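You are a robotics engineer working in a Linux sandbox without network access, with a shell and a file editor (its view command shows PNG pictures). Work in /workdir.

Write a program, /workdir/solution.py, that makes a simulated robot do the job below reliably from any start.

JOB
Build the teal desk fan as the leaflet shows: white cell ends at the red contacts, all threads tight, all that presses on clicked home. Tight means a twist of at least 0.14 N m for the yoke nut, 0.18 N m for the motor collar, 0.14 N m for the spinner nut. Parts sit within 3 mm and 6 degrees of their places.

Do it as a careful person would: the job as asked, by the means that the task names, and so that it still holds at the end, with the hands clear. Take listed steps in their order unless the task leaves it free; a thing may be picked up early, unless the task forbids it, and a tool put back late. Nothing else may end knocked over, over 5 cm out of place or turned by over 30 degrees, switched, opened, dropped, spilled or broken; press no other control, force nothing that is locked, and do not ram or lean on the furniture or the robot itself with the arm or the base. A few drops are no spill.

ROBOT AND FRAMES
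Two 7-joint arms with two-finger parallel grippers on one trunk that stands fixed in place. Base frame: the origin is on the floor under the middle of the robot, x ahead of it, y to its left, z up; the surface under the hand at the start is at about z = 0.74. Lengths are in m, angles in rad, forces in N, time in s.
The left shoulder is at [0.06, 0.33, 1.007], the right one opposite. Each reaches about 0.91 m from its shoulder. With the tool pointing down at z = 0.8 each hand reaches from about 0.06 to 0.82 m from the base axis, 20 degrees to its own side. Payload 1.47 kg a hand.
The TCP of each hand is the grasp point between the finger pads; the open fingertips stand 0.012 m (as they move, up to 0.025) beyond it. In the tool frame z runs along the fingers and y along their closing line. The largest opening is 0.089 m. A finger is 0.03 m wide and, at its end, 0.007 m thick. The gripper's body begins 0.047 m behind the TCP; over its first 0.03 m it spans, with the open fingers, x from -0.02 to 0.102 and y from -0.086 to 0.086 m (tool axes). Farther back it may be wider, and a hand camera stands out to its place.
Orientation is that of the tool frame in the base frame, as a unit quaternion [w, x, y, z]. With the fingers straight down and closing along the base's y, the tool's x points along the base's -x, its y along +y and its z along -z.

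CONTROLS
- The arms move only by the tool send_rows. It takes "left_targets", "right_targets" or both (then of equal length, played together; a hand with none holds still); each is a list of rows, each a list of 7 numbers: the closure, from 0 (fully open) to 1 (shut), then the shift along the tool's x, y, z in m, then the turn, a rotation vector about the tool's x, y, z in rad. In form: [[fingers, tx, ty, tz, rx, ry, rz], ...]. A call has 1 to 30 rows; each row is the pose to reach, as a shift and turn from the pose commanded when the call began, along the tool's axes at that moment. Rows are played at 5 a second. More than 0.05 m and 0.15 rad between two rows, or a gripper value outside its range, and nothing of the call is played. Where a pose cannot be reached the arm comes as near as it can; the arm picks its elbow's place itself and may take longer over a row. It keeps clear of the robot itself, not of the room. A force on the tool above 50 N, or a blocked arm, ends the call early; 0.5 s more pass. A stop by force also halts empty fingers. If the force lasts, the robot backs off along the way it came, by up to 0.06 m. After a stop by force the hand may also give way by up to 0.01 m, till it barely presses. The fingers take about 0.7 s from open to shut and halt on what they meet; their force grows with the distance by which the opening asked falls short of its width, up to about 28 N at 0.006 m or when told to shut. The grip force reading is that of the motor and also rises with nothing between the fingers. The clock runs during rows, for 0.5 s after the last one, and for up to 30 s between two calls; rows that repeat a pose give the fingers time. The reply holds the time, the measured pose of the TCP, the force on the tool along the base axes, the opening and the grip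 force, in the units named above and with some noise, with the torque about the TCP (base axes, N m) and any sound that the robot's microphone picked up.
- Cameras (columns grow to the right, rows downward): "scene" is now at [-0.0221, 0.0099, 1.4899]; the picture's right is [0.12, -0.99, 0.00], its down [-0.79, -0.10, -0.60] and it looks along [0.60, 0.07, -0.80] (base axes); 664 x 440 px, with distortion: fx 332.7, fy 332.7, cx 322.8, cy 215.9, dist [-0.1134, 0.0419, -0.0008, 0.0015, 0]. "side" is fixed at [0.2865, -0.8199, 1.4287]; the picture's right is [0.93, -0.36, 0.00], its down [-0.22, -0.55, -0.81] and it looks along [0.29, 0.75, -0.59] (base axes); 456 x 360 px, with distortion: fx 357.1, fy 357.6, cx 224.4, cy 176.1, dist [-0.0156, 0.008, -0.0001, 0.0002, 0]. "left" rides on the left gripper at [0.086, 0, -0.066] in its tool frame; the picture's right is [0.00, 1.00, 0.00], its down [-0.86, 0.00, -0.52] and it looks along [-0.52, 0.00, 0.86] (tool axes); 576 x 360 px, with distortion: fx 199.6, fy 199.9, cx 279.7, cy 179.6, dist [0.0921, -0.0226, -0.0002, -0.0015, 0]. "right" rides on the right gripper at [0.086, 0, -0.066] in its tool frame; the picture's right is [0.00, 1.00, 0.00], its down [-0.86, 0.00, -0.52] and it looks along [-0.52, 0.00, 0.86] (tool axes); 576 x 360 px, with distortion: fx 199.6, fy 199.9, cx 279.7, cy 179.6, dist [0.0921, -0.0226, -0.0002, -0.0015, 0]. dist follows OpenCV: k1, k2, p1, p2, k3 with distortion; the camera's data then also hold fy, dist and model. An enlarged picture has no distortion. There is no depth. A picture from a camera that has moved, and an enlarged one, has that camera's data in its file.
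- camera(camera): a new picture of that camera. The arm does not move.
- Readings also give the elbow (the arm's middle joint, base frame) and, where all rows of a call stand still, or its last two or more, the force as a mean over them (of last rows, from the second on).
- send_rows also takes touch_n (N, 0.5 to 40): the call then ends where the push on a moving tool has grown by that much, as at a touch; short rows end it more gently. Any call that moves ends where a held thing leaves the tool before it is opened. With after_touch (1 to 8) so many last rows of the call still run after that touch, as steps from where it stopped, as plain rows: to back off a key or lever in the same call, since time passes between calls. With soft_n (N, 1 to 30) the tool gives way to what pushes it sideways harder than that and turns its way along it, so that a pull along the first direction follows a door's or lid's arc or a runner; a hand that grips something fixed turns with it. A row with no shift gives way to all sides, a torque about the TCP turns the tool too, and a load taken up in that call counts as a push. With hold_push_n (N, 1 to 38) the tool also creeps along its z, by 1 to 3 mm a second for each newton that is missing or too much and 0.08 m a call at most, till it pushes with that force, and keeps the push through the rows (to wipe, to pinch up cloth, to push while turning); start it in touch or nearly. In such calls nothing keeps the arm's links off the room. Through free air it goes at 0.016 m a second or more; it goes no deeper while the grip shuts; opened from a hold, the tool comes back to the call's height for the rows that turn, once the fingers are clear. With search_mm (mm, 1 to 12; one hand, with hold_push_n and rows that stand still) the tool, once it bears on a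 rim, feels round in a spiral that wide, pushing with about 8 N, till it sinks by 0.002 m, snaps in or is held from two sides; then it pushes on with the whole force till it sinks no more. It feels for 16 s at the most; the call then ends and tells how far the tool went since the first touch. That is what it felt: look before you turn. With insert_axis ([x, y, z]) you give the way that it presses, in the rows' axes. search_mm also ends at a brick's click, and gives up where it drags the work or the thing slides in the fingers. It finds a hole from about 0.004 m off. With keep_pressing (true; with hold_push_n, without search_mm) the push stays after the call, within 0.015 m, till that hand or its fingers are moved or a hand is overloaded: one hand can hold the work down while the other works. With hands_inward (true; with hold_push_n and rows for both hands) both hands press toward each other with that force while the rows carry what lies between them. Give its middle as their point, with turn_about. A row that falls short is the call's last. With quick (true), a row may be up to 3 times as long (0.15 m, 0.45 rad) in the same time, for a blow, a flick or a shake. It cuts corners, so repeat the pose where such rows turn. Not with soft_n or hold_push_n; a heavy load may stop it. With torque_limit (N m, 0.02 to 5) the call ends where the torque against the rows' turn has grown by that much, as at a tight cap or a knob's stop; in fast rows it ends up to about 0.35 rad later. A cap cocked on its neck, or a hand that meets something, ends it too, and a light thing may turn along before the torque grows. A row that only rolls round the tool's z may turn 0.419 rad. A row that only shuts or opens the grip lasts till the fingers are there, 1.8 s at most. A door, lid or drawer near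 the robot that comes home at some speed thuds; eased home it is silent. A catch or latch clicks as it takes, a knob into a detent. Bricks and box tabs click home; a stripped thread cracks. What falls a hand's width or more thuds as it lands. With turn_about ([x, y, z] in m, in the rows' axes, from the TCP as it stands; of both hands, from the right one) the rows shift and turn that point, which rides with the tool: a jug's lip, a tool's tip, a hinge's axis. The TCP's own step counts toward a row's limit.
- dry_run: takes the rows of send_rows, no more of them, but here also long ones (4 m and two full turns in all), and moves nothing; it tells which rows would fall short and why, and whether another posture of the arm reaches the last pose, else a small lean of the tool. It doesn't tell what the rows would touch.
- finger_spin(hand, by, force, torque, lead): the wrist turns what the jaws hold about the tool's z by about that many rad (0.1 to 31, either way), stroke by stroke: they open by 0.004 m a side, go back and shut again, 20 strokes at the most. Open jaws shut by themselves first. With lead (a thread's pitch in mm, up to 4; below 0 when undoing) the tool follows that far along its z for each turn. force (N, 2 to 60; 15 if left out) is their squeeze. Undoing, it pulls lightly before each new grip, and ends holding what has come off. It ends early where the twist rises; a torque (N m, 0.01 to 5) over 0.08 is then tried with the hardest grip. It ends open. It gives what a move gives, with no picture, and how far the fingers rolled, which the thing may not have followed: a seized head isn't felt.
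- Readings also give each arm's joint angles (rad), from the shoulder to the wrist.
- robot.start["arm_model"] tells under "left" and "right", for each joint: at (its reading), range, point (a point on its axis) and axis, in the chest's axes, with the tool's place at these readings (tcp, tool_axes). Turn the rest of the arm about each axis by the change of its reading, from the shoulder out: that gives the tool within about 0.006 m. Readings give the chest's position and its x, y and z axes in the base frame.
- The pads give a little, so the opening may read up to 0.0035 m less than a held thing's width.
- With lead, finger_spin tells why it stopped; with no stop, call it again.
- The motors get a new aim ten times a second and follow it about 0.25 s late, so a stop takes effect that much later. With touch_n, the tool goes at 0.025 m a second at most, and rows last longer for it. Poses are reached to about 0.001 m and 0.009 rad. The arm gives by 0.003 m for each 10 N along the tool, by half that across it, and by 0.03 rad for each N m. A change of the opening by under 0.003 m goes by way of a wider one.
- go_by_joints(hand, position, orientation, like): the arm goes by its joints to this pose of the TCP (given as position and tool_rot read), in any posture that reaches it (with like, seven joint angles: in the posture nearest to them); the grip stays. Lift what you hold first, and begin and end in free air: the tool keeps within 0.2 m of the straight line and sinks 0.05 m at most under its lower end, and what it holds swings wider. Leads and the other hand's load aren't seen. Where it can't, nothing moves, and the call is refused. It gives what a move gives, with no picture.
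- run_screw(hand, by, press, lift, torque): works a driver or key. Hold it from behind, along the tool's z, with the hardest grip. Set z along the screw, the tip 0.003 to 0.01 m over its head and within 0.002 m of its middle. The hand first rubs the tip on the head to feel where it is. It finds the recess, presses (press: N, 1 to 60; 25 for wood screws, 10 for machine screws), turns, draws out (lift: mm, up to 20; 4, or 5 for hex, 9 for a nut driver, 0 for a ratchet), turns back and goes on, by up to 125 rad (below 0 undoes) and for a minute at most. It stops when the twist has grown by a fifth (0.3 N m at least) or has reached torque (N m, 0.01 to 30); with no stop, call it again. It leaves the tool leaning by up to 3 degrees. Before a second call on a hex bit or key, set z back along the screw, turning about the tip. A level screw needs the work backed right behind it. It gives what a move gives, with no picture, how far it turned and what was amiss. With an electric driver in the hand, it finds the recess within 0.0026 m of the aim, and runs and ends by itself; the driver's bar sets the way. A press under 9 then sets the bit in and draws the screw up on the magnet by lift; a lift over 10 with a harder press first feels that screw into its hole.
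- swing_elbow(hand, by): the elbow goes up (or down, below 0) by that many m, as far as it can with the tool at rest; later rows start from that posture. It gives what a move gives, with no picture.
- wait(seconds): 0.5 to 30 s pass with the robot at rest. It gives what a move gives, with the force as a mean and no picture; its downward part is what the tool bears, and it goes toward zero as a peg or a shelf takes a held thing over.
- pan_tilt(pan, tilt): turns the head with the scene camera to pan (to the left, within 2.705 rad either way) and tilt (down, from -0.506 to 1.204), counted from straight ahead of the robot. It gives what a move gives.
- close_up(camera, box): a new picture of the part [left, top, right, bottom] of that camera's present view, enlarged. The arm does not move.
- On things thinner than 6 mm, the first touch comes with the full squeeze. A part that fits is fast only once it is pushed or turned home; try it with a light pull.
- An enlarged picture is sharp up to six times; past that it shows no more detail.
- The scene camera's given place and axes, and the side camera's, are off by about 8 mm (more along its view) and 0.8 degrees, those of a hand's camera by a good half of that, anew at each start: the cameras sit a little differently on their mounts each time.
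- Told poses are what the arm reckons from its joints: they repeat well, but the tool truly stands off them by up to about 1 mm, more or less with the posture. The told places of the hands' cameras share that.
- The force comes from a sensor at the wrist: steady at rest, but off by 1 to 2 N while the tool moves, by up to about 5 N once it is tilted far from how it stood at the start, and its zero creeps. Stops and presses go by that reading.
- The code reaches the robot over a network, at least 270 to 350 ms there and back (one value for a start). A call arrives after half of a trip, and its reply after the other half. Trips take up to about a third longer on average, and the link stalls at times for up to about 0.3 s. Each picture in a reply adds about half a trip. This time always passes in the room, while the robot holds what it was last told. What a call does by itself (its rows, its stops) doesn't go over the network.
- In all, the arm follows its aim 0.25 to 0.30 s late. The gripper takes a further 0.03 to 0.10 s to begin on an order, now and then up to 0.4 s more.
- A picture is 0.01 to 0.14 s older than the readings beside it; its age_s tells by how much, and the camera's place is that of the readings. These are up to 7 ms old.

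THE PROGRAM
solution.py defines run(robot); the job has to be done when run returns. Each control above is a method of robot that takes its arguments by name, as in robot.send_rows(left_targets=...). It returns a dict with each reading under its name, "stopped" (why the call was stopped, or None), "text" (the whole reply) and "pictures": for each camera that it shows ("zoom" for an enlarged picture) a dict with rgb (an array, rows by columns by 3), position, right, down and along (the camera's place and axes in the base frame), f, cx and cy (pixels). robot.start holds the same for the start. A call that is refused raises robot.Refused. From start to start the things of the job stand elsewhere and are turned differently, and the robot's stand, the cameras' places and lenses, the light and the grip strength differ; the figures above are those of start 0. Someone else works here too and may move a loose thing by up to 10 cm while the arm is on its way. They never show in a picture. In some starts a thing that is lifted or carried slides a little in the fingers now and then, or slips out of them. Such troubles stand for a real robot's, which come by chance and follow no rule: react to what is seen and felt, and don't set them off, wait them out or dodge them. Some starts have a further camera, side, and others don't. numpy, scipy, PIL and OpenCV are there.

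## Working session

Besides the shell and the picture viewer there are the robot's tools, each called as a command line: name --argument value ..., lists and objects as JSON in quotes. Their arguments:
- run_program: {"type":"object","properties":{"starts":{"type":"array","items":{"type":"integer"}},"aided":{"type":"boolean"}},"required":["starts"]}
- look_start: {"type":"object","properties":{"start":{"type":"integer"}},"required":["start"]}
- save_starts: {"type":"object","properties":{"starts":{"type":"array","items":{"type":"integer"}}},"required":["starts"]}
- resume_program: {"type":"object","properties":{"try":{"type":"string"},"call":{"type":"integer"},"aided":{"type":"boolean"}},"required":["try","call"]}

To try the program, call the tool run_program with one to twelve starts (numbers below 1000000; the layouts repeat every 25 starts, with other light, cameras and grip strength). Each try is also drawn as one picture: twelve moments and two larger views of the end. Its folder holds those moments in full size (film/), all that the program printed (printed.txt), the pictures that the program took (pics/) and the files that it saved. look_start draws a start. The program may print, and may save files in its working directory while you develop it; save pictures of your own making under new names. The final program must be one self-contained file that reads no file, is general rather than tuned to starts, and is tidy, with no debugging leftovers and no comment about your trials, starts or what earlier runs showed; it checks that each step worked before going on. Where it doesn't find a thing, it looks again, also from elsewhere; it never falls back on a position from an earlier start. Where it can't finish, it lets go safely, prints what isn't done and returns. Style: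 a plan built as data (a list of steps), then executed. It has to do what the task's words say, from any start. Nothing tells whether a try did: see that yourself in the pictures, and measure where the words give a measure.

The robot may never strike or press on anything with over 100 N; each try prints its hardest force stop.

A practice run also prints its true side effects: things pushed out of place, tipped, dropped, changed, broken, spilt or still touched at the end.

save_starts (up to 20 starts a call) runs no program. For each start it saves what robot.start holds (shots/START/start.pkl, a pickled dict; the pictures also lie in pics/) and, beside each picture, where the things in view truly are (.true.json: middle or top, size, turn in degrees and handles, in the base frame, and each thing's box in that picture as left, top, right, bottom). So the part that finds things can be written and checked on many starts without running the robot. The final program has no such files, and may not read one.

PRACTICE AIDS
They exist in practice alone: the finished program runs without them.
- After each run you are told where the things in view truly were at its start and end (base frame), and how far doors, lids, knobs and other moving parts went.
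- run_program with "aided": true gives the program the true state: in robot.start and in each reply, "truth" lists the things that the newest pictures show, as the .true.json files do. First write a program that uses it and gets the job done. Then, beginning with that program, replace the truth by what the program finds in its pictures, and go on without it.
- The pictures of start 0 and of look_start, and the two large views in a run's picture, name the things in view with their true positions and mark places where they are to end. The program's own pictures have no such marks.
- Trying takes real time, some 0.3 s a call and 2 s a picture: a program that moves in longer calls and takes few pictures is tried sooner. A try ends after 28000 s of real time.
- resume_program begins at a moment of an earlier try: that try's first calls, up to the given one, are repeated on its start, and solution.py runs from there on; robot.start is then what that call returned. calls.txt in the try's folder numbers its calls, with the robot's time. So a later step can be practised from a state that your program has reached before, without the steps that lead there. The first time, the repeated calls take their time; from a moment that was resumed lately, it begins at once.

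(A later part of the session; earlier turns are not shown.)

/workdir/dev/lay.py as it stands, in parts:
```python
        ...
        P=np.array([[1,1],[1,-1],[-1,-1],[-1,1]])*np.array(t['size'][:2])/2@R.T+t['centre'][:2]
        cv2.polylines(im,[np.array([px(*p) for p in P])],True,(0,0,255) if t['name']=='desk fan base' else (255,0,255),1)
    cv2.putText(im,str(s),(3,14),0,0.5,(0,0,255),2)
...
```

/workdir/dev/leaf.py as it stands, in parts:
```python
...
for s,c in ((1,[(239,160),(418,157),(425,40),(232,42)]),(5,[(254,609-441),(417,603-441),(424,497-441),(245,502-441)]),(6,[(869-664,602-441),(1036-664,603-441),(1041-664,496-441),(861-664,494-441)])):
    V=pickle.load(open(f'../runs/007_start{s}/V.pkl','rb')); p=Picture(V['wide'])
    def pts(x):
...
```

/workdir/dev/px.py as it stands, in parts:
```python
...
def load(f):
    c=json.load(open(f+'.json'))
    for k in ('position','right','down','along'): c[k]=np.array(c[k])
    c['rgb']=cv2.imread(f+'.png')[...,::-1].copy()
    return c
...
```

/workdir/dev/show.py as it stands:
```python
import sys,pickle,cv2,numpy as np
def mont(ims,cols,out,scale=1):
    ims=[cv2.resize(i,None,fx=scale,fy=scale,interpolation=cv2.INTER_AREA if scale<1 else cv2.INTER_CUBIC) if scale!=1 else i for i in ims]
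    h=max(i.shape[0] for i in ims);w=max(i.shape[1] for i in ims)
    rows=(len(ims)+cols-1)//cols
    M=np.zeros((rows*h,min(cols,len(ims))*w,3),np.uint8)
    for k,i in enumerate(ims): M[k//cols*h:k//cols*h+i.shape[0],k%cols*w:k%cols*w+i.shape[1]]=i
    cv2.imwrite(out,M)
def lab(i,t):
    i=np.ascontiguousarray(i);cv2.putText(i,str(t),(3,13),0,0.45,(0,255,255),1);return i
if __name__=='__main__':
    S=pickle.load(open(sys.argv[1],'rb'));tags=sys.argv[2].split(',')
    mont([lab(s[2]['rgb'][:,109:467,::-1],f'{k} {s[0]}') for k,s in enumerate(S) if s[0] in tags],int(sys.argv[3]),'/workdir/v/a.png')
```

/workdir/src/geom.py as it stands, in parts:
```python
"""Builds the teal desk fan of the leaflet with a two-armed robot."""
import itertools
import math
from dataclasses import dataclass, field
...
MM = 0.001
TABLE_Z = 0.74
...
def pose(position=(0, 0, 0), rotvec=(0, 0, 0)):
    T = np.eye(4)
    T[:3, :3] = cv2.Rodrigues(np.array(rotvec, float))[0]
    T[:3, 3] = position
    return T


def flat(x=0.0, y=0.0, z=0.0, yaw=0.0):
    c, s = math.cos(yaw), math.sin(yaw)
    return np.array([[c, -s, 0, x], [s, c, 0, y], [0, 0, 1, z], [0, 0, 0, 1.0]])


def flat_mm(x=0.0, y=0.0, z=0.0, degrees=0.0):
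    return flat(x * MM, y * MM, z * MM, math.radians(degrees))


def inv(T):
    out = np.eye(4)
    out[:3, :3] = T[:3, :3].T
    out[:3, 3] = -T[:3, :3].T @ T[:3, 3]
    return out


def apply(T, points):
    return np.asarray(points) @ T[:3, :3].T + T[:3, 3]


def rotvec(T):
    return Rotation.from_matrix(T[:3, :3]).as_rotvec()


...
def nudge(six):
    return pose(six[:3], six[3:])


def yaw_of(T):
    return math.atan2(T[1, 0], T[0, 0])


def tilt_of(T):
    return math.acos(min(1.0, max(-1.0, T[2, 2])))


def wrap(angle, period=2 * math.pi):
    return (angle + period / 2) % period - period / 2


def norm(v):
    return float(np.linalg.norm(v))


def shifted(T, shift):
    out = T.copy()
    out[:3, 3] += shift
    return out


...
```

```bash
cd /workdir/src; python - <<'E'
s=open('geom.py').read()
s=s.replace('import itertools\n','import functools\nimport itertools\n')
s+='''

def ramp(x, zero, one):
    return np.clip((x - zero) / (one - zero), 0, 1)


def grid(centre, radius, step):
    """Places on a level square grid within a circle."""
    count = int(radius / step)
    xy = np.mgrid[-count:count + 1, -count:count + 1].reshape(2, -1).T * step
    xy = xy[np.linalg.norm(xy, axis=1) <= radius + 1e-9]
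    return np.c_[xy, np.zeros(len(xy))] + centre
'''
open('geom.py','w').write(s)
E
cat > shape.py <<'E'


# --------------------------------------------------------------------------
# Shapes: outlines (mm) drawn up between two heights
# --------------------------------------------------------------------------

def oblong(width, depth, x=0.0, y=0.0, corner=0.0):
    signs = ((1, 1), (-1, 1), (-1, -1), (1, -1))
    if not corner:
        return np.array(signs) * [width / 2, depth / 2] + [x, y]
    arcs = []
    for k, sign in enumerate(signs):
        angles = np.radians(90 * k + np.linspace(0, 90, 5))
        middle = np.array(sign) * [width / 2 - corner, depth / 2 - corner] + [x, y]
        arcs.append(middle + corner * np.c_[np.cos(angles), np.sin(angles)])
    return np.vstack(arcs)


def disc(diameter, x=0.0, y=0.0, flats=None):
    """A circle, or with flats one that is cut to that width along x."""
    if flats is None:
        angles = np.linspace(0, 2 * math.pi, 48 if diameter > 35 else 24, endpoint=False)
    else:
        start = math.acos(flats / diameter)
        half = np.linspace(start, math.pi - start, 10)
        angles = np.r_[half, half + math.pi]
    return diameter / 2 * np.c_[np.cos(angles), np.sin(angles)] + [x, y]


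class Solid:
    """An outline, perhaps with holes, between two heights.

    top, side and foot say how far these edges can be trusted in a picture.
    Flanks that mirror their surroundings have no colour of their own.
    """

    def __init__(self, outline, low, high, colour=None, holes=(), top=1.0, side=1.0, foot=0.3,
                 mirror=False, frame=np.eye(4)):
        self.loops = [outline * MM] + [hole[::-1] * MM for hole in holes]
        self.low, self.high = low * MM, high * MM
        self.colour, self.mirror = colour, mirror
        self.trust = (top, side, foot)
        self.frame = frame
        self.starts = np.vstack(self.loops)
        self.spans = np.vstack([np.roll(loop, -1, 0) - loop for loop in self.loops])
        self.lengths = np.linalg.norm(self.spans, axis=1)
        self.outward = self.spans[:, ::-1] * [1, -1] / self.lengths[:, None]
        counts = np.cumsum([0] + [len(loop) for loop in self.loops])
        self.before = np.concatenate([np.roll(np.arange(a, b), 1) for a, b in zip(counts, counts[1:])])
        self.corners = apply(frame, [(*xy, z) for xy in self.loops[0] for z in (self.low, self.high)])

    def around(self, spacing):
        """Evenly spaced places on the outline, and the stretch that each lies on."""
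        ends = np.cumsum(self.lengths)
        count = max(4, int(ends[-1] / spacing))
        along = (np.arange(count) + 0.5) * ends[-1] / count
        k = np.searchsorted(ends, along)
        return self.starts[k] + self.spans[k] * (1 - (ends[k] - along) / self.lengths[k])[:, None], k

    def heights(self, spacing):
        count = max(1, int((self.high - self.low) / spacing))
        return self.low + (np.arange(count) + 0.5) * (self.high - self.low) / count

    def inside(self, spacing):
        """Evenly spaced places within the outline."""
        low, high = self.starts.min(0), self.starts.max(0)
        counts = np.maximum(2, (high - low) // spacing).astype(int)
        xy = low + (np.mgrid[:counts[0], :counts[1]].reshape(2, -1).T + 0.5) * (high - low) / counts
        above = np.c_[xy, np.full(len(xy), self.high + MM)]
        return xy[self.hides(apply(self.frame, above), apply(self.frame, [1e-3, 2e-3, -1e3]))]

    def skin(self, spacing):
        """Points on the faces, with their normals and whether they lie on a flank."""
        (xy, k), inner = self.around(spacing), self.inside(spacing)
        rows = [np.c_[xy, np.full(len(k), z), self.outward[k], np.tile([0, 1], (len(k), 1))]
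                for z in self.heights(spacing)]
        rows += [np.c_[inner, np.tile([z, 0, 0, way, 0], (len(inner), 1))]
                 for z, way in ((self.low, -1), (self.high, 1))]
        rows = np.vstack(rows)
        return apply(self.frame, rows[:, :3]), rows[:, 3:6] @ self.frame[:3, :3].T, rows[:, 6] > 0

    def cloud(self, spacing):
        """Points that stand for the solid when clearances are worked out."""
        xy = np.vstack([self.around(spacing)[0], self.starts[self.lengths > spacing]])
        rims = [np.c_[xy, np.full(len(xy), z)] for z in (self.low, self.high)]
        return np.vstack([apply(self.frame, np.vstack(rims)), self.skin(2 * spacing)[0]])

    def edges(self, eye, spacing):
        """Points, directions, outward directions and trust of the edges that face the eye."""
        eye = apply(inv(self.frame), eye)
        facing = np.sum((eye[:2] - self.starts) * self.outward, 1) > 0
        xy, k = self.around(spacing)
        ways = np.c_[self.spans[k] / self.lengths[k, None], np.zeros(len(k))]
        rows = []
        for z, sign, trust in ((self.high, 1, self.trust[0]), (self.low, -1, self.trust[2])):
            seen = facing[k] | ((eye[2] - z) * sign > 0)
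            rows.append(np.c_[xy, np.full(len(k), z), ways, self.outward[k], np.tile([sign, trust], (len(k), 1))][seen])
        sharp = np.sum(self.outward * self.outward[self.before], 1) < 0.8
        for j in np.flatnonzero((facing != facing[self.before]) | (sharp & facing)):
            out = self.outward[j] + self.outward[self.before[j]]
            rows.append(np.array([[*self.starts[j], z, 0, 0, 1, *out, 0, self.trust[1]] for z in self.heights(spacing)]))
        rows = np.vstack(rows)
        rows = rows[rows[:, 9] > 0]
        turn = self.frame[:3, :3].T
        return apply(self.frame, rows[:, :3]), rows[:, 3:6] @ turn, rows[:, 6:9] @ turn, rows[:, 9]

    def hides(self, points, eye):
        """Whether this solid stands between each point and the eye."""
        back = inv(self.frame)
        points, eye = apply(back, points), apply(back, eye)
        rays = eye - points
        gap = self.starts[None] - points[:, None, :2]
        with np.errstate(divide="ignore", invalid="ignore"):
            cross = rays[:, :1] * self.spans[:, 1] - rays[:, 1:2] * self.spans[:, 0]
            t = (gap[..., 0] * self.spans[:, 1] - gap[..., 1] * self.spans[:, 0]) / cross
            s = (gap[..., 0] * rays[:, 1:2] - gap[..., 1] * rays[:, :1]) / cross
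            meets = (s >= 0) & (s < 1)
            z = points[:, 2:] + t * rays[:, 2:]
            hidden = np.any(meets & (t > 0) & (t < 1) & (z > self.low) & (z < self.high), 1)
            for level in (self.low, self.high):
                at = (level - points[:, 2]) / rays[:, 2]
                hidden |= (at > 0) & (at < 1) & (np.sum(meets & (t > at[:, None]), 1) % 2 == 1)
        return hidden


def hidden_by(solids, points, eye):
    hidden = np.zeros(len(points), bool)
    for solid in solids:
        if not hidden.all():
            hidden[~hidden] = solid.hides(points[~hidden], eye)
    return hidden


def seen_edges(solids, eye, spacing):
    edges = [np.concatenate(x) for x in zip(*(solid.edges(eye, spacing) for solid in solids))]
    seen = ~hidden_by(solids, edges[0] + 0.15 * MM * edges[2], eye)
    return [x[seen] for x in edges]


class Shape:
    """A thing made of solids. It looks the same again after a turn by period (0: after any)."""

    def __init__(self, period, *solids):
        self.period = math.radians(period)
        self.solids = solids
        self.corners = np.vstack([solid.corners for solid in solids])
        self.middle = (self.corners.min(0) + self.corners.max(0)) / 2
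        self.radius = float(np.linalg.norm(self.corners - self.middle, axis=1).max())

    @functools.cached_property
    def cloud(self):
        return np.vstack([solid.cloud(max(3 * MM, self.radius / 25)) for solid in self.solids])
E
cat > parts.py <<'E'


# --------------------------------------------------------------------------
# The things on the bench (mm; the origin is the middle of the underside)
# --------------------------------------------------------------------------

BOTH = (-1, 1)
CELL_ROWS = (-4, 30)
ALONG_X = pose((0, 0, 9.2 * MM), (0, math.pi / 2, 0))
FAINT = dict(top=0.3, side=0.0, foot=0.0)
BLANK = dict(top=0.0, side=0.0, foot=0.0)

BASE = Shape(
    360,
    Solid(oblong(138, 128), 0, 4, "teal", top=0.5, side=0.5, foot=0.5),
    Solid(oblong(132, 122, corner=5), 4, 12.6, "teal", [oblong(127.7, 117.7, corner=3)], side=0, foot=0),
    *(Solid(oblong(52, 8, 0, y), 4, 7.6, "dark") for y in CELL_ROWS),
    *(Solid(oblong(3.4, 16, 34.95 * k, y), 4, 20.75, "red" if k > 0 else "dark") for y in CELL_ROWS for k in BOTH),
    *(Solid(oblong(5.8, 2.8, 22 * i, y + 11.1 * k), 4, 17.2, "dark") for y in CELL_ROWS for i in BOTH for k in BOTH),
    *(Solid(oblong(17, 69.7, 52 * k, 14), 4, 10.5, "teal", [oblong(13, 65, 52 * k, 14)], **FAINT) for k in BOTH),
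    *(Solid(oblong(3.6, 28, 40 * k, -42), 4, 11.8, "teal", **FAINT) for k in BOTH))

WEIGHT = Shape(180, Solid(oblong(12, 64), 0, 20, "light", mirror=True, side=0.4, foot=0.2))

CELL = Shape(
    360,
    Solid(disc(18.4), -31.7, 24.7, "purple", top=0.5, foot=1.0, frame=ALONG_X),
    Solid(disc(18.4), 24.7, 31.2, "light", foot=0.5, frame=ALONG_X),
    Solid(disc(8), 31.2, 33, frame=ALONG_X, **BLANK))

BOARD = Shape(
    180,
    Solid(oblong(76, 24), 0, 1.6, "lime", side=0, foot=0.1),
    Solid(oblong(13.5, 21.2), 1.6, 11.5, "dark", foot=0.5),
    *(Solid(oblong(12, 12, 22 * k), 1.6, 9.6, "light", mirror=True, side=0.2, foot=0.1) for k in BOTH),
    *(Solid(disc(5.7, 22 * k), 9.6, 36, "light", mirror=True, side=0.4) for k in BOTH))

SHELL = Shape(
    360,
    Solid(oblong(136, 126, corner=4.5), 0, 26.1, "teal", side=0.5),
    Solid(oblong(128, 118), 26.1, 27.25, **BLANK),
    *(Solid(disc(8.75, 22 * k, -42), 27.25, 27.3, "dark", top=3.0, side=0, foot=0) for k in BOTH),
    Solid(oblong(18, 18, 0, 14), 27.3, 31.5, "teal", top=0.7, side=0.5, foot=0.5),
    Solid(disc(8, 0, 14), 32.7, 48.3, "grey", top=0.3, side=1.5),
    Solid(disc(6, 0, 14), 48.3, 49.7, top=0.7, side=0, foot=0))

KNOB = Shape(0, Solid(disc(20), 0, 13.2, "light", side=0.4))

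YOKE = Shape(
    180,
    Solid(oblong(144, 26), 0, 5.6, "light", [oblong(18.8, 18.8)], side=0.3),
    *(Solid(oblong(8, 26, 76 * k), 0, 94.3, "light", top=0.2) for k in BOTH),
    *(Solid(oblong(8, 7.67, 76 * k, 9.165 * i), 94.3, 109, "light", top=0.3, foot=0) for k in BOTH for i in BOTH),
    *(Solid(oblong(8, 5.7, 76 * k, 10.15 * i), 109, 111, "light", side=0, foot=0) for k in BOTH for i in BOTH))

NUT = Shape(0, Solid(disc(30), 0, 16, "dark", [disc(8.65)], side=0.4))

DRUM = Shape(
    180,
    Solid(disc(130.4), 0, 51.8, "teal", [disc(125.1)], side=0.5),
    Solid(disc(38), 0, 19.9, "teal", [disc(32.1)], side=0.3, foot=0),
    *(Solid(oblong(6.5, 18.2, 68.25 * k), 25, 39, "teal", top=1.5, side=0.5) for k in BOTH),
    *(Solid(oblong(8.6, 9.9, 75.8 * k), 29.2, 38.7, "teal", top=3.0, side=1.5, foot=1.0) for k in BOTH))

CLIP = Shape(180, Solid(oblong(12.6, 30.7), 0, 13.3, "dark", side=0.6))

MOTOR = Shape(
    180,
    Solid(disc(27.6, flats=21.6), 0, 21.8, "light", mirror=True, side=0.3, foot=0.2),
    Solid(disc(11.9), 21.8, 27, "orange", side=0.7, foot=0.7),
    Solid(disc(6), 27, 54.3, "grey", top=0.4, side=0.6, mirror=True))

COLLAR = Shape(0, Solid(disc(46.3), 12, 15, "light", [disc(14.8)], side=0, foot=0),
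               Solid(disc(46.3), 0, 12, "light", top=0, side=0.3))

BLADE = np.array([(12, -4), (55, -16), (55, 16), (12, 4)], float)
IMPELLER = Shape(
    72,
    Solid(disc(26), 0, 19, "grey", [disc(6.6)], side=0.3, foot=0),
    *(Solid(BLADE, 3, 13, "grey", mirror=True, frame=flat_mm(degrees=72 * k), **BLANK) for k in range(5)))

SPINNER = Shape(0, Solid(disc(22.4), 0, 10, "orange", top=0.4, side=0.4),
                Solid(disc(20.1), 10, 12.3, "orange", top=0.7, side=0, foot=0))

GRILLE = Shape(
    0,
    Solid(disc(136.7), 0, 21.9, "light", [disc(125.2)], side=0.5),
    Solid(disc(86.5), 19, 21.9, "light", [disc(82.1)], **FAINT),
    Solid(disc(42.2), 19, 31.8, "light", [disc(30.6)], side=0.2, foot=0))

CAP = Shape(0, Solid(disc(37.5), 5.6, 12.8, "light", mirror=True, side=0.3, foot=0.2),
            Solid(disc(29), 0, 5.6, **BLANK))

RACK = Shape(
    180,
    Solid(oblong(71.5, 63.3), 0, 6.2, "dark", side=0.5, foot=0.5),
    *(Solid(oblong(6, 3, 26 * k, y), 6.2, 15, "dark", **FAINT) for k in BOTH for y in (-28, -6, 6, 28)))

LEAFLET = Shape(360, Solid(oblong(305, 510, 152.5), -3, 0, "light", side=0, foot=0,
                           frame=pose(rotvec=(0, -math.radians(55), 0))))
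E
cat > picture.py <<'E'


# --------------------------------------------------------------------------
# Pictures, and fitting shapes to their edges
# --------------------------------------------------------------------------

class Picture:
    """An enlarged picture (which has no distortion) with its camera."""

    def __init__(self, data, correction=np.eye(4), cast=0.0):
        self.rgb = np.asarray(data["rgb"], np.float32)
        self.smooth = cv2.GaussianBlur(self.rgb, (0, 0), 1.0)
        axes = np.array([data["right"], data["down"], data["along"]], float).T
        self.told = pose(data["position"], Rotation.from_matrix(axes).as_rotvec())
        self.camera = self.told @ correction
        self.cast = cast
        self.f, self.centre = float(data["f"]), np.array([data["cx"], data["cy"]], float)
        self.size = np.array(self.rgb.shape[1::-1])
        self.screens = []
        self.taken = np.zeros(self.rgb.shape[:2], np.uint8)
        self.clues = {}

    def pixels(self, points):
        """Pixels of points given in the camera's frame."""
        return self.f * points[..., :2] / np.maximum(points[..., 2:], 1e-3) + self.centre

    def project(self, points):
        return self.pixels(apply(inv(self.camera), points))

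    def shows(self, pixels, margin=0.0):
        return np.all((pixels >= margin) & (pixels <= self.size - 1 - margin), -1)

    def grain(self, point):
        """The size of a pixel at that point."""
        return float(apply(inv(self.camera), point)[2]) / self.f

    def screen(self, shape, T):
        """Notes a known thing, which hides what lies behind it and is nothing else."""
        self.screens.append((shape.solids, inv(T)))
        for solid in shape.solids:
            corners = apply(inv(self.camera) @ T, solid.corners)
            if corners[:, 2].min() > 5 * MM:
                cv2.fillConvexPoly(self.taken, cv2.convexHull(np.rint(self.pixels(corners)).astype(np.int32)), 1)

    def screened(self, points):
        hidden = np.zeros(len(points), bool)
        for solids, back in self.screens:
            doubt = ~hidden & (sample(self.taken, self.project(points)[None])[0] > 0 if len(points) else False)
            hidden[doubt] = hidden_by(solids, apply(back, points[doubt]), apply(back, self.camera[:3, 3]))
        return hidden


def sample(image, pixels):
    places = pixels.astype(np.float32)
    return cv2.remap(image, places[..., 0], places[..., 1], cv2.INTER_LINEAR, borderMode=cv2.BORDER_REPLICATE)


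def mosaic(tiles):
    """Joins enlarged pictures of one camera into one."""
    f = min(tile["f"] for tile in tiles)
    boxes = [(np.array([[0, 0], tile["rgb"].shape[1::-1]]) - [tile["cx"], tile["cy"]]) * f / tile["f"] for tile in tiles]
    low = np.min([box[0] for box in boxes], 0)
    size = tuple(int(x) for x in np.max([box[1] for box in boxes], 0) - low)
    total = np.zeros((size[1], size[0], 4), np.float32)
    for tile, box in zip(tiles, boxes):
        rows, columns = (np.minimum(np.arange(n), np.arange(n)[::-1]) for n in tile["rgb"].shape[:2])
        share = np.outer(np.minimum(rows, 20) + 0.01, np.minimum(columns, 20) + 0.01)[..., None]
        layer = np.concatenate([tile["rgb"] * share, share], 2).astype(np.float32)
        total += cv2.warpAffine(layer, np.c_[np.eye(2) * f / tile["f"], box[0] - low], size)
    return dict(tiles[0], rgb=total[..., :3] / np.maximum(total[..., 3:], 1e-9), f=f, cx=-low[0], cy=-low[1])


class EdgeView:
    """The edges of a shape that one picture should show, and where it does show them."""

    STEP = 0.5
    NOISE = 2.0

    def __init__(self, shape, picture, to_camera):
        self.picture = picture
        self.grain = max(float(apply(to_camera, shape.middle)[2]), 0.03) / picture.f
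        points, ways, out, trust = seen_edges(shape.solids, inv(to_camera)[:3, 3], max(4 * self.grain, 0.5 * MM))
        seen = picture.shows(picture.pixels(apply(to_camera, points)), 4)
        seen[seen] = ~picture.screened(apply(picture.camera @ to_camera, points[seen] + 0.3 * MM * out[seen]))
        self.points, self.ways, self.trust = points[seen], ways[seen], trust[seen]
        self.share = float(self.trust.sum() / max(trust.sum(), 1e-6))

    def match(self, to_camera, reach):
        """Looks across each edge, up to reach pixels, for the step in colour that belongs to it."""
        at = self.picture.pixels(apply(to_camera, self.points))
        way = self.picture.pixels(apply(to_camera, self.points + 1e-4 * self.ways)) - at
        way /= np.linalg.norm(way, axis=1, keepdims=True) + 1e-12
        self.normals = way[:, ::-1] * [1, -1]
        if not len(at):
            self.found, self.weight = at, self.trust
            return
        count = int(reach / self.STEP) + 3
        offsets = np.arange(-count, count + 1) * self.STEP
        across = at[:, None] + offsets[:, None] * self.normals[:, None]
        profile = sum(sample(self.picture.smooth, across + k * way[:, None]) for k in (-3, -1.5, 0, 1.5, 3)) / 5
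        slope = np.linalg.norm(profile[:, 2:] - profile[:, :-2], axis=2) / (2 * self.STEP)
        left, middle, right = slope[:, :-2], slope[:, 1:-1], slope[:, 2:]
        offsets = offsets[2:-2]
        worth = np.where((middle >= left) & (middle > right) & (middle > self.NOISE), np.sqrt(middle), 0)
        best = np.argmax(worth * np.exp(-1.5 * (offsets / reach) ** 2), 1)
        a, b, c, worth = (x[np.arange(len(at)), best] for x in (left, middle, right, worth))
        offset = offsets[best] + self.STEP * np.clip(0.5 * (a - c) / np.minimum(a - 2 * b + c, -1e-6), -1, 1)
        self.found = at + offset[:, None] * self.normals
        self.weight = self.trust * ramp(worth ** 2, self.NOISE, 4 * self.NOISE)

    def misses(self, to_camera):
        return np.sum((self.picture.pixels(apply(to_camera, self.points)) - self.found) * self.normals, 1)

    def support(self, to_camera):
        """How much of the edges the picture shows where they should be."""
        near = np.exp(-0.5 * (self.misses(to_camera) / max(1.0, 0.25 * MM / self.grain)) ** 2)
        return float(np.sum(np.minimum(2 * self.weight, self.trust) * near))


@dataclass
class Fit:
    values: np.ndarray
    doubt: np.ndarray
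    agreement: float
    share: float
    views: list
    pose: np.ndarray = None
    score: float = 0.0


def adjust(shape, pictures, placing, spread, reach):
    """Finds the values for which placing(values), the shape's pose in each camera, fits the pictures."""
    free = np.flatnonzero(spread)
    values, stiffness = np.zeros(len(spread)), 1 / np.array(spread, float)[free] ** 2
    for k, fraction in enumerate((1, 0.8, 0.6, 0.45, 0.3, 0.2, 0, 0)):
        places = placing(values)
        if k in (0, 4):
            views = [EdgeView(shape, picture, place) for picture, place in zip(pictures, places)]
        moved = [placing(values + 1e-6 * np.eye(len(spread))[j]) for j in free]
        normal, pull = np.diag(stiffness), values[free] * stiffness
        for i, view in enumerate(views):
            span = max(2.0, max(fraction * reach, 0.35 * MM) / view.grain)
            view.match(places[i], span)
            miss = view.misses(places[i])
            slopes = np.array([view.misses(other[i]) - miss for other in moved]).T / 1e-6
            weight = 0.3 * view.weight / (miss ** 2 + (span / 3) ** 2)
            normal, pull = normal + slopes.T @ (slopes * weight[:, None]), pull + slopes.T @ (weight * miss)
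        values[free] -= np.linalg.solve(normal, pull)
    doubt = np.zeros(len(spread))
    doubt[free] = np.sqrt(np.diag(np.linalg.inv(normal)))
    support = sum(view.support(place) for view, place in zip(views, placing(values)))
    agreement = support / max(sum(view.trust.sum() for view in views), 1e-6)
    return Fit(values, doubt, float(agreement), max(view.share for view in views), views)


def fit(shape, pictures, T, spread, reach, frame=None):
    """Fits a pose, which may shift and turn by about spread along the axes of frame."""
    frame = pose(apply(T, shape.middle)) if frame is None else frame
    rest, cameras = inv(frame) @ T, [inv(picture.camera) @ frame for picture in pictures]
    result = adjust(shape, pictures, lambda x: [camera @ nudge(x) @ rest for camera in cameras], spread, reach)
    result.pose = frame @ nudge(result.values) @ rest
    return result


def on_level(shape, shift=20 * MM, turn=0.3):
    """The spread of a thing that stands on a level surface."""
    return (shift, shift, 0, 0, 0, turn if shape.period else 0)
E
cat > detect.py <<'E'


# --------------------------------------------------------------------------
# Searching pictures for shapes by their colours and edges
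# --------------------------------------------------------------------------

COLOURS = ("mat", "teal", "lime", "light", "grey", "dark", "purple", "orange", "red")
SLANTS = 8
UNKNOWN = 0.3


def chroma(rgb):
    logs = np.log(rgb + 8.0)
    return logs[..., 1] - logs[..., 0], logs[..., 2] - logs[..., 1]


def colour_cast(rgb):
    """How much too blue a camera shows the green mat."""
    green, blue = chroma(cv2.GaussianBlur(np.asarray(rgb, np.float32), (0, 0), 1.5))
    mat = (green > 0.4) & (blue < 0.05)
    return float(np.median((blue + 0.1 * green)[mat])) + 0.085 if mat.sum() > 500 else 0.0


def colour_maps(rgb, cast):
    green, blue = chroma(rgb)
    blue = blue - cast
    bright = rgb[..., 1] / np.median(rgb[..., 1][green > 0.2] if np.mean(green > 0.2) > 0.02 else 90.0)
    neutral = ramp(np.abs(green), 0.3, 0.14) * ramp(np.abs(blue), 0.35, 0.2)
    bluish = blue + 0.1 * green
    maps = dict(
        mat=ramp(green, 0.03, 0.18) * ramp(bluish, 0.04, -0.02),
        teal=ramp(green, 0.08, 0.25) * ramp(bluish, -0.06, -0.01),
        lime=ramp(green, 0.0, 0.15) * ramp(blue + 0.25 * green, -0.02, -0.1),
        light=neutral * ramp(bright, 0.7, 1.25),
        grey=neutral,
        dark=neutral * ramp(bright, 1.7, 1.0),
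        purple=ramp(blue - green, 0.15, 0.45) * ramp(blue, 0.05, 0.2),
        orange=ramp(blue, -0.2, -0.4) * ramp(green, 0.15, 0.0),
        red=ramp(green, -0.05, -0.3) * ramp(np.abs(blue), 0.35, 0.2))
    return [maps[name] for name in COLOURS]


def edge_maps(rgb):
    root = cv2.GaussianBlur(np.sqrt(np.maximum(rgb, 0)), (0, 0), 0.7)
    across, down = (cv2.Sobel(root, cv2.CV_32F, *axis, scale=1 / 8) for axis in ((1, 0), (0, 1)))
    xx, xy, yy = (np.sum(a * b, 2) for a, b in ((across, across), (across, down), (down, down)))
    angles = np.arange(SLANTS) * math.pi / SLANTS
    slopes = [np.sqrt(np.maximum(s * s * xx - 2 * s * c * xy + c * c * yy, 0))
              for s, c in zip(np.sin(angles).tolist(), np.cos(angles).tolist())]
    maps = []
    for k in range(SLANTS):
        strength = np.maximum(slopes[k] - slopes[k - SLANTS // 2], 0) ** 2
        maps.append(cv2.blur(cv2.dilate(strength / (strength + 0.04), np.ones((2, 2))), (2, 2), anchor=(0, 0)))
    return maps


def clues(picture, shrink):
    """Maps of how much each pixel looks like each colour and each slant of edge, at a coarser size."""
    if shrink not in picture.clues:
        small = cv2.resize(picture.rgb, None, fx=1 / shrink, fy=1 / shrink, interpolation=cv2.INTER_AREA)
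        maps = colour_maps(cv2.GaussianBlur(small, (0, 0), 0.6), picture.cast) + edge_maps(small)
        picture.clues[shrink] = np.pad(np.array(maps, np.float32), ((0, 0), (1, 1), (1, 1)), constant_values=UNKNOWN), 0
    maps, known = picture.clues[shrink]
    if known != len(picture.screens):
        taken = np.pad(cv2.resize(picture.taken, (maps.shape[2] - 2, maps.shape[1] - 2), interpolation=cv2.INTER_AREA), 1)
        maps[:, taken > 0] = UNKNOWN
        picture.clues[shrink] = maps, len(picture.screens)
    return maps


@functools.lru_cache(maxsize=4000)
def probes(shape, eye, tolerance):
    """Points on and round a shape as seen from an eye, what each should look like, and its weight."""
    eye, rng = shape.middle + np.array(eye), np.random.default_rng(0)
    spacing = max(1.5 * tolerance, shape.radius / 14)
    points, ways, out, trust = seen_edges(shape.solids, eye, spacing)
    rows = [np.c_[points, ways, np.full(len(trust), -1), np.outer(trust / trust.sum(), [1, 0, 0])]]
    patches = {}
    for solid in (solid for solid in shape.solids if solid.colour):
        skin, normals, flank = solid.skin(spacing)
        area = np.sum(normals * (eye - skin), 1) * ~(flank & solid.mirror) * np.where(flank, 0.6, 1.0)
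        patches.setdefault(solid.colour, []).append(np.c_[skin + 0.1 * MM * normals, area][area > 0])
    sight = (points - eye) / np.linalg.norm(points - eye, axis=1, keepdims=True)
    aside = np.cross(ways, sight)
    aside *= (np.sign(np.sum(aside * out, 1)) / (np.linalg.norm(aside, axis=1) + 1e-9))[:, None]
    patches["mat"] = [np.c_[points + (2 * tolerance + MM) * aside + 2 * shape.radius * sight, trust]]
    for colour, patch in patches.items():
        patch = np.vstack(patch)
        patch = patch[rng.permutation(len(patch))[:160]]
        patch = patch[~hidden_by(shape.solids, patch[:, :3], eye)][:60]
        if colour == "mat":
            patch[:, :3] += 2 * shape.radius * (eye - patch[:, :3]) / np.linalg.norm(eye - patch[:, :3], axis=1, keepdims=True)
        weight = patch[:, 3] / max(patch[:, 3].sum(), 1e-9) * len(patch) ** 0.5
        rows.append(np.c_[patch[:, :3], np.tile([0, 0, 0, COLOURS.index(colour)], (len(patch), 1)),
                          np.outer(weight, [0, 0, 1] if colour == "mat" else [0, 1, 0])])
    rows = np.vstack(rows)
    return rows[:, :3], rows[:, 3:6], rows[:, 6].astype(int), rows[:, 7:] / np.maximum(rows[:, 7:].sum(0), 1e-9)


def likeness(shape, picture, T, shifts, tolerance):
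    """For the shape at T and each shift: how well its edges, its colours and the mat round it show."""
    middle, back = apply(T, shape.middle), inv(picture.camera)
    eye = apply(inv(T), picture.camera[:3, 3]) - shape.middle
    distance = 1.3 ** round(math.log(norm(eye), 1.3))
    eye = np.round(eye / norm(eye) * 8) / 8 * distance
    points, ways, layers, weights = probes(shape, tuple(eye), tolerance)
    shrink = 2 ** (max(0, round(2 * math.log2(tolerance / picture.grain(middle)))) / 2)
    maps = clues(picture, shrink)
    points = apply(back @ T, points)
    way = picture.pixels(points + 1e-4 * ways @ (back @ T)[:3, :3].T) - picture.pixels(points)
    slant = np.rint(np.arctan2(way[:, 1], way[:, 0]) / math.pi * SLANTS).astype(int) % SLANTS
    layers = np.where(layers < 0, len(COLOURS) + slant, layers)
    shifts = (shifts @ back[:3, :3].T).astype(np.float32)
    x, y, z = (points[:, k].astype(np.float32) + shifts[:, k, None] for k in range(3))
    scale = np.float32(picture.f / shrink) / z
    centre = ((picture.centre + 0.5) / shrink + 1).tolist()
    columns = np.clip(x * scale + centre[0], 0, maps.shape[2] - 1).astype(np.int32)
    rows = np.clip(y * scale + centre[1], 0, maps.shape[1] - 1).astype(np.int32)
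    return maps.ravel()[(layers * maps.shape[1] + rows) * maps.shape[2] + columns] @ weights


def merit(marks):
    edges, colours, mat = np.moveaxis(marks, -1, 0)
    return (edges + 0.02) ** 0.5 * (colours + 0.02) ** 0.5 * (0.5 + 0.5 * mat)


def coarseness(shape):
    return float(np.clip(shape.radius / 20, 1.25 * MM, 8 * MM))


def search(shape, picture, places, rest=np.eye(4), yaws=None, keep=3, tolerance=None):
    """The likeliest poses of a shape at the given places, best first. rest is how it lies at yaw 0."""
    tolerance = tolerance or coarseness(shape)
    if yaws is None:
        period = shape.period if tilt_of(rest) < 0.1 else 2 * math.pi
        yaws = np.linspace(0, period, max(1, round(period * shape.radius / tolerance / 2.5)), endpoint=False)
    found = []
    tiles = np.round((places[:, :2] - places[:, :2].mean(0)) / 0.16)
    for tile in np.unique(tiles, axis=0):
        batch = places[np.all(tiles == tile, 1)]
        centre = batch.mean(0)
        for yaw in yaws:
            T = flat(*centre, yaw) @ rest
            merits = merit(likeness(shape, picture, T, batch - centre, tolerance))
            for _ in range(keep):
                k = np.argmax(merits)
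                found.append((merits[k], shifted(T, batch[k] - centre)))
                merits[np.linalg.norm(batch - batch[k], axis=1) < 4 * tolerance] = 0
    best, outline = [], shape.corners[::max(1, len(shape.corners) // 12)]
    for _, T in sorted(found, key=lambda item: -item[0]):
        if all(np.abs(apply(T, outline) - apply(other, outline)).max() > 5 * tolerance for other in best):
            best.append(T)
        if len(best) == keep:
            break
    return best


def polish(shape, pictures, T, spread=None, reach=None):
    """Fits a pose that a search has given, and scores it."""
    tolerance = coarseness(shape)
    if pictures[0].grain(T[:3, 3]) < tolerance / 2:
        tolerance /= 2.5
        turns = np.linspace(-3, 3, 7) * 1.5 * tolerance / shape.radius if shape.period else [0.0]
        T = search(shape, pictures[0], grid(T[:3, 3], 4 * tolerance, tolerance), pose(rotvec=rotvec(T)), turns, 1, tolerance)[0]
    result = fit(shape, pictures, T, spread or on_level(shape), reach or 2.5 * tolerance)
    marks = likeness(shape, pictures[0], result.pose, np.zeros((1, 3)), tolerance)[0]
    result.marks = marks
    result.score = float(merit(np.r_[(marks[0] + result.agreement * result.share ** 0.5) / 2, marks[1:]]))
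    return result


def promising(shape, picture, places, rest=np.eye(4)):
    """Those places at which the picture shows enough of the shape's main colour."""
    tolerance = coarseness(shape)
    grain = picture.grain(places.mean(0))
    shrink = 2 ** (max(0, round(2 * math.log2(tolerance / grain))) / 2)
    colour = clues(picture, shrink)[COLOURS.index(shape.solids[0].colour)]
    width = 1 + 2 * int(0.7 * shape.radius / grain / shrink)
    amount = cv2.blur(np.where(colour == np.float32(UNKNOWN), 0, colour), (width, width))
    pixels = picture.project(places + apply(rest, shape.middle))
    return places[picture.shows(pixels) & (sample(amount, (pixels[:, None] + 0.5) / shrink + 0.5)[:, 0] > 0.05)]
E
cat > ../dev/lib.py <<'E'
import sys,pickle,os,time
sys.path.insert(0,'/workdir/dev')
for f in ('geom','shape','parts','picture','detect'): exec(compile(open(f'/workdir/src/{f}.py').read(),f'/workdir/src/{f}.py','exec'))
from show import mont,lab
np.set_printoptions(precision=3,suppress=True,linewidth=170)
def draw(im,pic,shape,T,col=(0,255,255),k=1,off=(0,0)):
    ev=EdgeView(shape,pic,inv(pic.camera)@T)
    for p in pic.project(apply(T,ev.points)):
        q=((p-off+0.5)*k-0.5)*16; cv2.circle(im,(int(q[0]),int(q[1])),8,col,-1,cv2.LINE_AA,4)
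E
cat > ../dev/tdet.py <<'E'
from lib import *
ORDER=[('leaflet',LEAFLET,None),('base',BASE,'desk fan base'),('shell',SHELL,'base shell'),('drum',DRUM,'fan drum'),('grille',GRILLE,None),('yoke',YOKE,'fan yoke'),('impeller',IMPELLER,'desk fan impeller'),('cell',CELL,'fan cell'),('cell',CELL,'fan cell'),('rack',RACK,None),('board',BOARD,'dial board'),('collar',COLLAR,None),('motor',MOTOR,'fan motor'),('spinner',SPINNER,None),('nut',NUT,'yoke nut'),('knob',KNOB,'control knob'),('knob',KNOB,'control knob'),('cap',CAP,None),('weight',WEIGHT,'steel weight'),('weight',WEIGHT,'steel weight'),('clip',CLIP,'pivot clip'),('clip',CLIP,'pivot clip')]
for s in map(int,sys.argv[1:]):
    V=pickle.load(open(f'../runs/007_start{s}/V.pkl','rb'))
    cast=colour_cast(V['full']['rgb'])
    pic=Picture(mosaic(V['zooms']),cast=cast); im=pic.rgb[...,::-1].astype(np.uint8).copy()
    print('start',s,'cast',round(cast,3),pic.size)
    for name,shape,tn in ORDER:
        t=time.time()
        step=1.5*coarseness(shape)
        xy=np.mgrid[0.22:1.0:step,-0.66:0.66:step].reshape(2,-1).T
        places=np.c_[xy,np.full(len(xy),TABLE_Z)]
        if name=='leaflet': places=places[(places[:,0]>0.7)&(abs(places[:,1])<0.25)]
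        else: places=np.vstack([promising(shape,pic,p) for p in np.array_split(places,len(places)//30000+1)])
        Ts=search(shape,pic,places,yaws=[-0.05,0,0.05] if name=='leaflet' else None,keep=4); t1=time.time()
        fs=sorted([polish(shape,[pic],T) for T in Ts],key=lambda f:-f.score); f=fs[0]
        draw(im,pic,shape,f.pose); cv2.putText(im,name,tuple(int(x) for x in pic.project(f.pose[:3,3])),0,0.4,(255,0,255),1)
        pic.screen(shape,f.pose)
        e=''
        tr=[x for x in V['truth'] if x['name']==tn]
        if tr:
            x=min(tr,key=lambda x:norm(x['centre'][:2]-f.pose[:2,3])); e=f"err {((f.pose[:2,3]-x['centre'][:2])*1000).round()} {math.degrees(wrap(yaw_of(f.pose)-math.radians(x['yaw']),shape.period or 1e-9)):.0f}"
        other=[g.score for g in fs if norm(g.pose[:3,3]-f.pose[:3,3])>0.015]
        print(f'  {name:9s}{f.score:.2f} ag {f.agreement:.2f} {f.marks.round(2)} next {fs[1].score:.2f} other {max(other,default=0):.2f} n {len(places)} t {t1-t:.1f}+{time.time()-t1:.1f}',e)
    cv2.imwrite(f'/workdir/v/det{s}.png',im)
E
cd ../dev; python tdet.py 0
```

```text
start 0 cast -0.097 [1560  656]
  leaflet  0.46 ag 0.73 [0.62 0.57 0.56] next 0.41 other 0.41 n 984 t 0.0+0.1 
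  base     0.85 ag 0.72 [0.93 0.83 1.  ] next 0.56 other 0.00 n 7553 t 6.0+0.4 err [ 7. 11.] -0
  shell    0.78 ag 0.78 [0.96 0.67 1.  ] next 0.62 other 0.00 n 6104 t 2.0+0.1 err [9. 7.] 0
  drum     0.75 ag 0.64 [0.8  1.   0.72] next 0.73 other 0.00 n 7229 t 1.6+0.2 err [8. 8.] 35
  grille   0.83 ag 0.91 [0.97 0.88 0.79] next 0.36 other 0.36 n 15248 t 0.3+0.3 
  yoke     0.87 ag 0.74 [0.94 0.9  0.94] next 0.60 other 0.50 n 8522 t 1.8+0.1 err [ 2. 14.] 1
  impeller 0.78 ag 0.92 [0.95 0.82 0.75] next 0.59 other 0.59 n 19899 t 0.7+0.1 err [12.  7.] 28
  cell     0.77 ag 0.66 [0.91 0.79 0.89] next 0.69 other 0.00 n 1862 t 0.4+0.0 err [ 7. 12.] -3
  cell     0.44 ag 0.59 [0.87 0.66 0.24] next 0.43 other 0.00 n 961 t 0.1+0.0 err [ 8. 13.] 2
  rack     0.74 ag 0.83 [0.77 0.74 0.9 ] next 0.66 other 0.46 n 21147 t 2.3+0.1 
  board    0.85 ag 0.80 [0.88 0.82 1.  ] next 0.65 other 0.46 n 19631 t 2.2+0.1 err [ 7. 16.] -1
  collar   0.90 ag 0.85 [0.99 0.85 1.  ] next 0.49 other 0.49 n 53568 t 0.3+0.0 
  motor    0.78 ag 0.76 [0.85 0.86 0.83] next 0.76 other 0.00 n 41766 t 2.6+0.0 err [ 2. 14.] 2Traceback (most recent call last):
  File "/workdir/dev/tdet.py", line 24, in <module>
    print(f'  {name:9s}{f.score:.2f} ag {f.agreement:.2f} {f.marks.round(2)} next {fs[1].score:.2f} other {max(other,default=0):.2f} n {len(places)} t {t1-t:.1f}+{time.time()-t1:.1f}',e)
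                                                                                   ~~^^^
IndexError: list index out of range
```

```bash
cd /workdir/dev; sed -i 's/next {fs\[1\].score:.2f}/next {fs[min(1,len(fs)-1)].score:.2f}/' tdet.py; python tdet.py 0 | tail -10
```

```text
  motor    0.78 ag 0.76 [0.85 0.86 0.83] next 0.76 other 0.00 n 41766 t 2.3+0.0 err [ 2. 14.] 2
  spinner  0.93 ag 0.80 [0.99 0.96 0.98] next 0.93 other 0.00 n 492 t 0.0+0.0 
  nut      0.92 ag 0.88 [0.96 0.89 1.  ] next 0.53 other 0.53 n 57267 t 0.2+0.0 err [ 4. 12.] 0
  knob     0.96 ag 0.89 [0.99 0.95 1.  ] next 0.95 other 0.95 n 42774 t 0.2+0.0 err [ 6. 10.] 0
  knob     0.95 ag 0.86 [0.99 0.94 0.99] next 0.69 other 0.69 n 42321 t 0.1+0.0 err [ 6. 12.] -0
  cap      0.67 ag 0.76 [0.92 0.99 0.43] next 0.63 other 0.63 n 46499 t 0.2+0.0 
  weight   0.97 ag 0.88 [0.93 1.   1.  ] next 0.94 other 0.94 n 30566 t 1.1+0.0 err [ 5. 12.] -0
  weight   0.94 ag 0.82 [0.94 1.   0.96] next 0.85 other 0.77 n 29721 t 0.9+0.0 err [ 4. 16.] -0
  clip     0.85 ag 0.92 [0.88 0.77 1.  ] next 0.85 other 0.55 n 56030 t 1.7+0.0 err [ 4. 13.] -1
  clip     0.57 ag 0.54 [0.63 0.9  0.52] next 0.55 other 0.55 n 55374 t 1.4+0.0 err [ -92. -212.] -11
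```

View /workdir/v/det0.png

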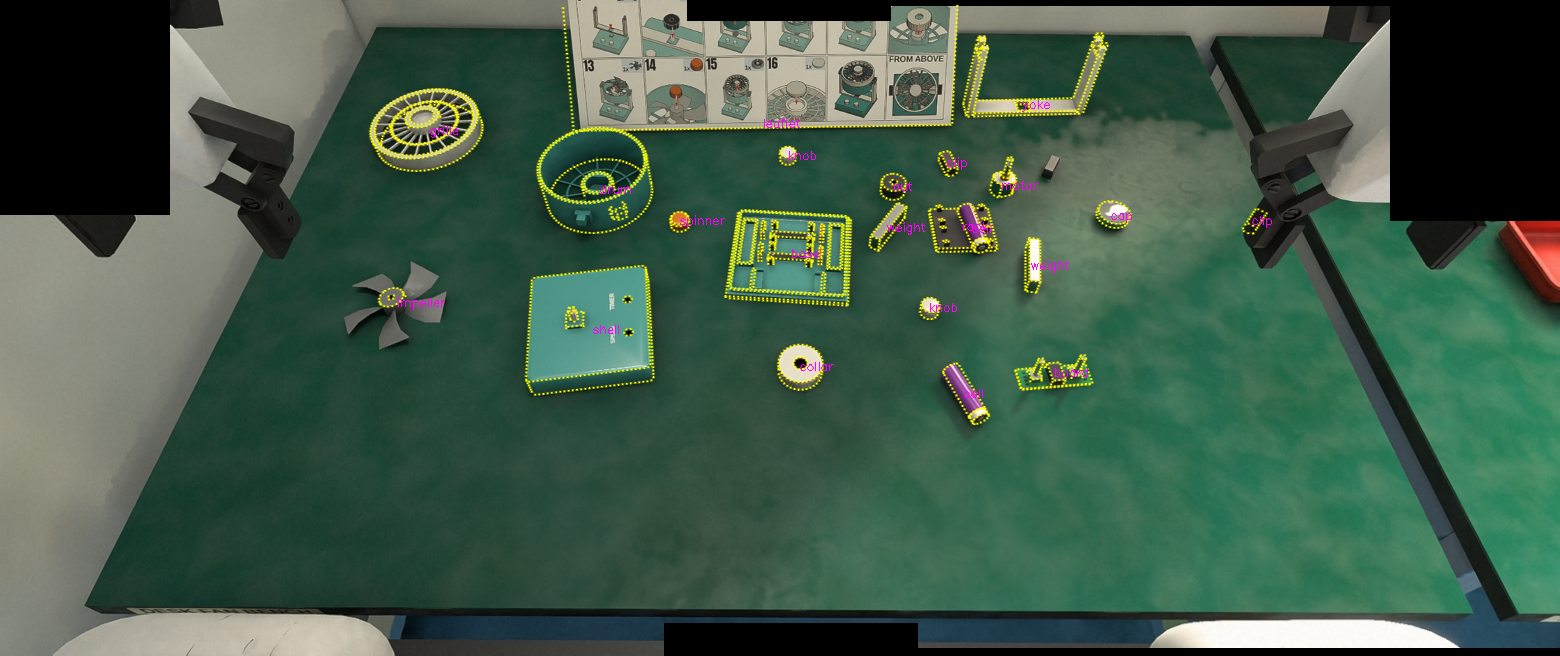

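```bash
cd /workdir/dev; cat > tab.py <<'E'
from lib import *
from scipy.optimize import least_squares
V=pickle.load(open(f'../runs/007_start0/V.pkl','rb'))
pic=Picture(mosaic(V['zooms']))
def on(px,z=0.74):
    r=pic.camera[:3,:3]@np.r_[(np.array(px)-pic.centre)/pic.f,1]; return pic.camera[:3,3]+r*(z-pic.camera[2,3])/r[2]
for px in [(377,28),(1190,36),(1470,612),(86,605)]: print(on(px))
E
python tab.py
```

```text
[1.052 0.617 0.74 ]
[ 1.033 -0.609  0.74 ]
[ 0.2  -0.6   0.74]
[0.204 0.614 0.74 ]
```

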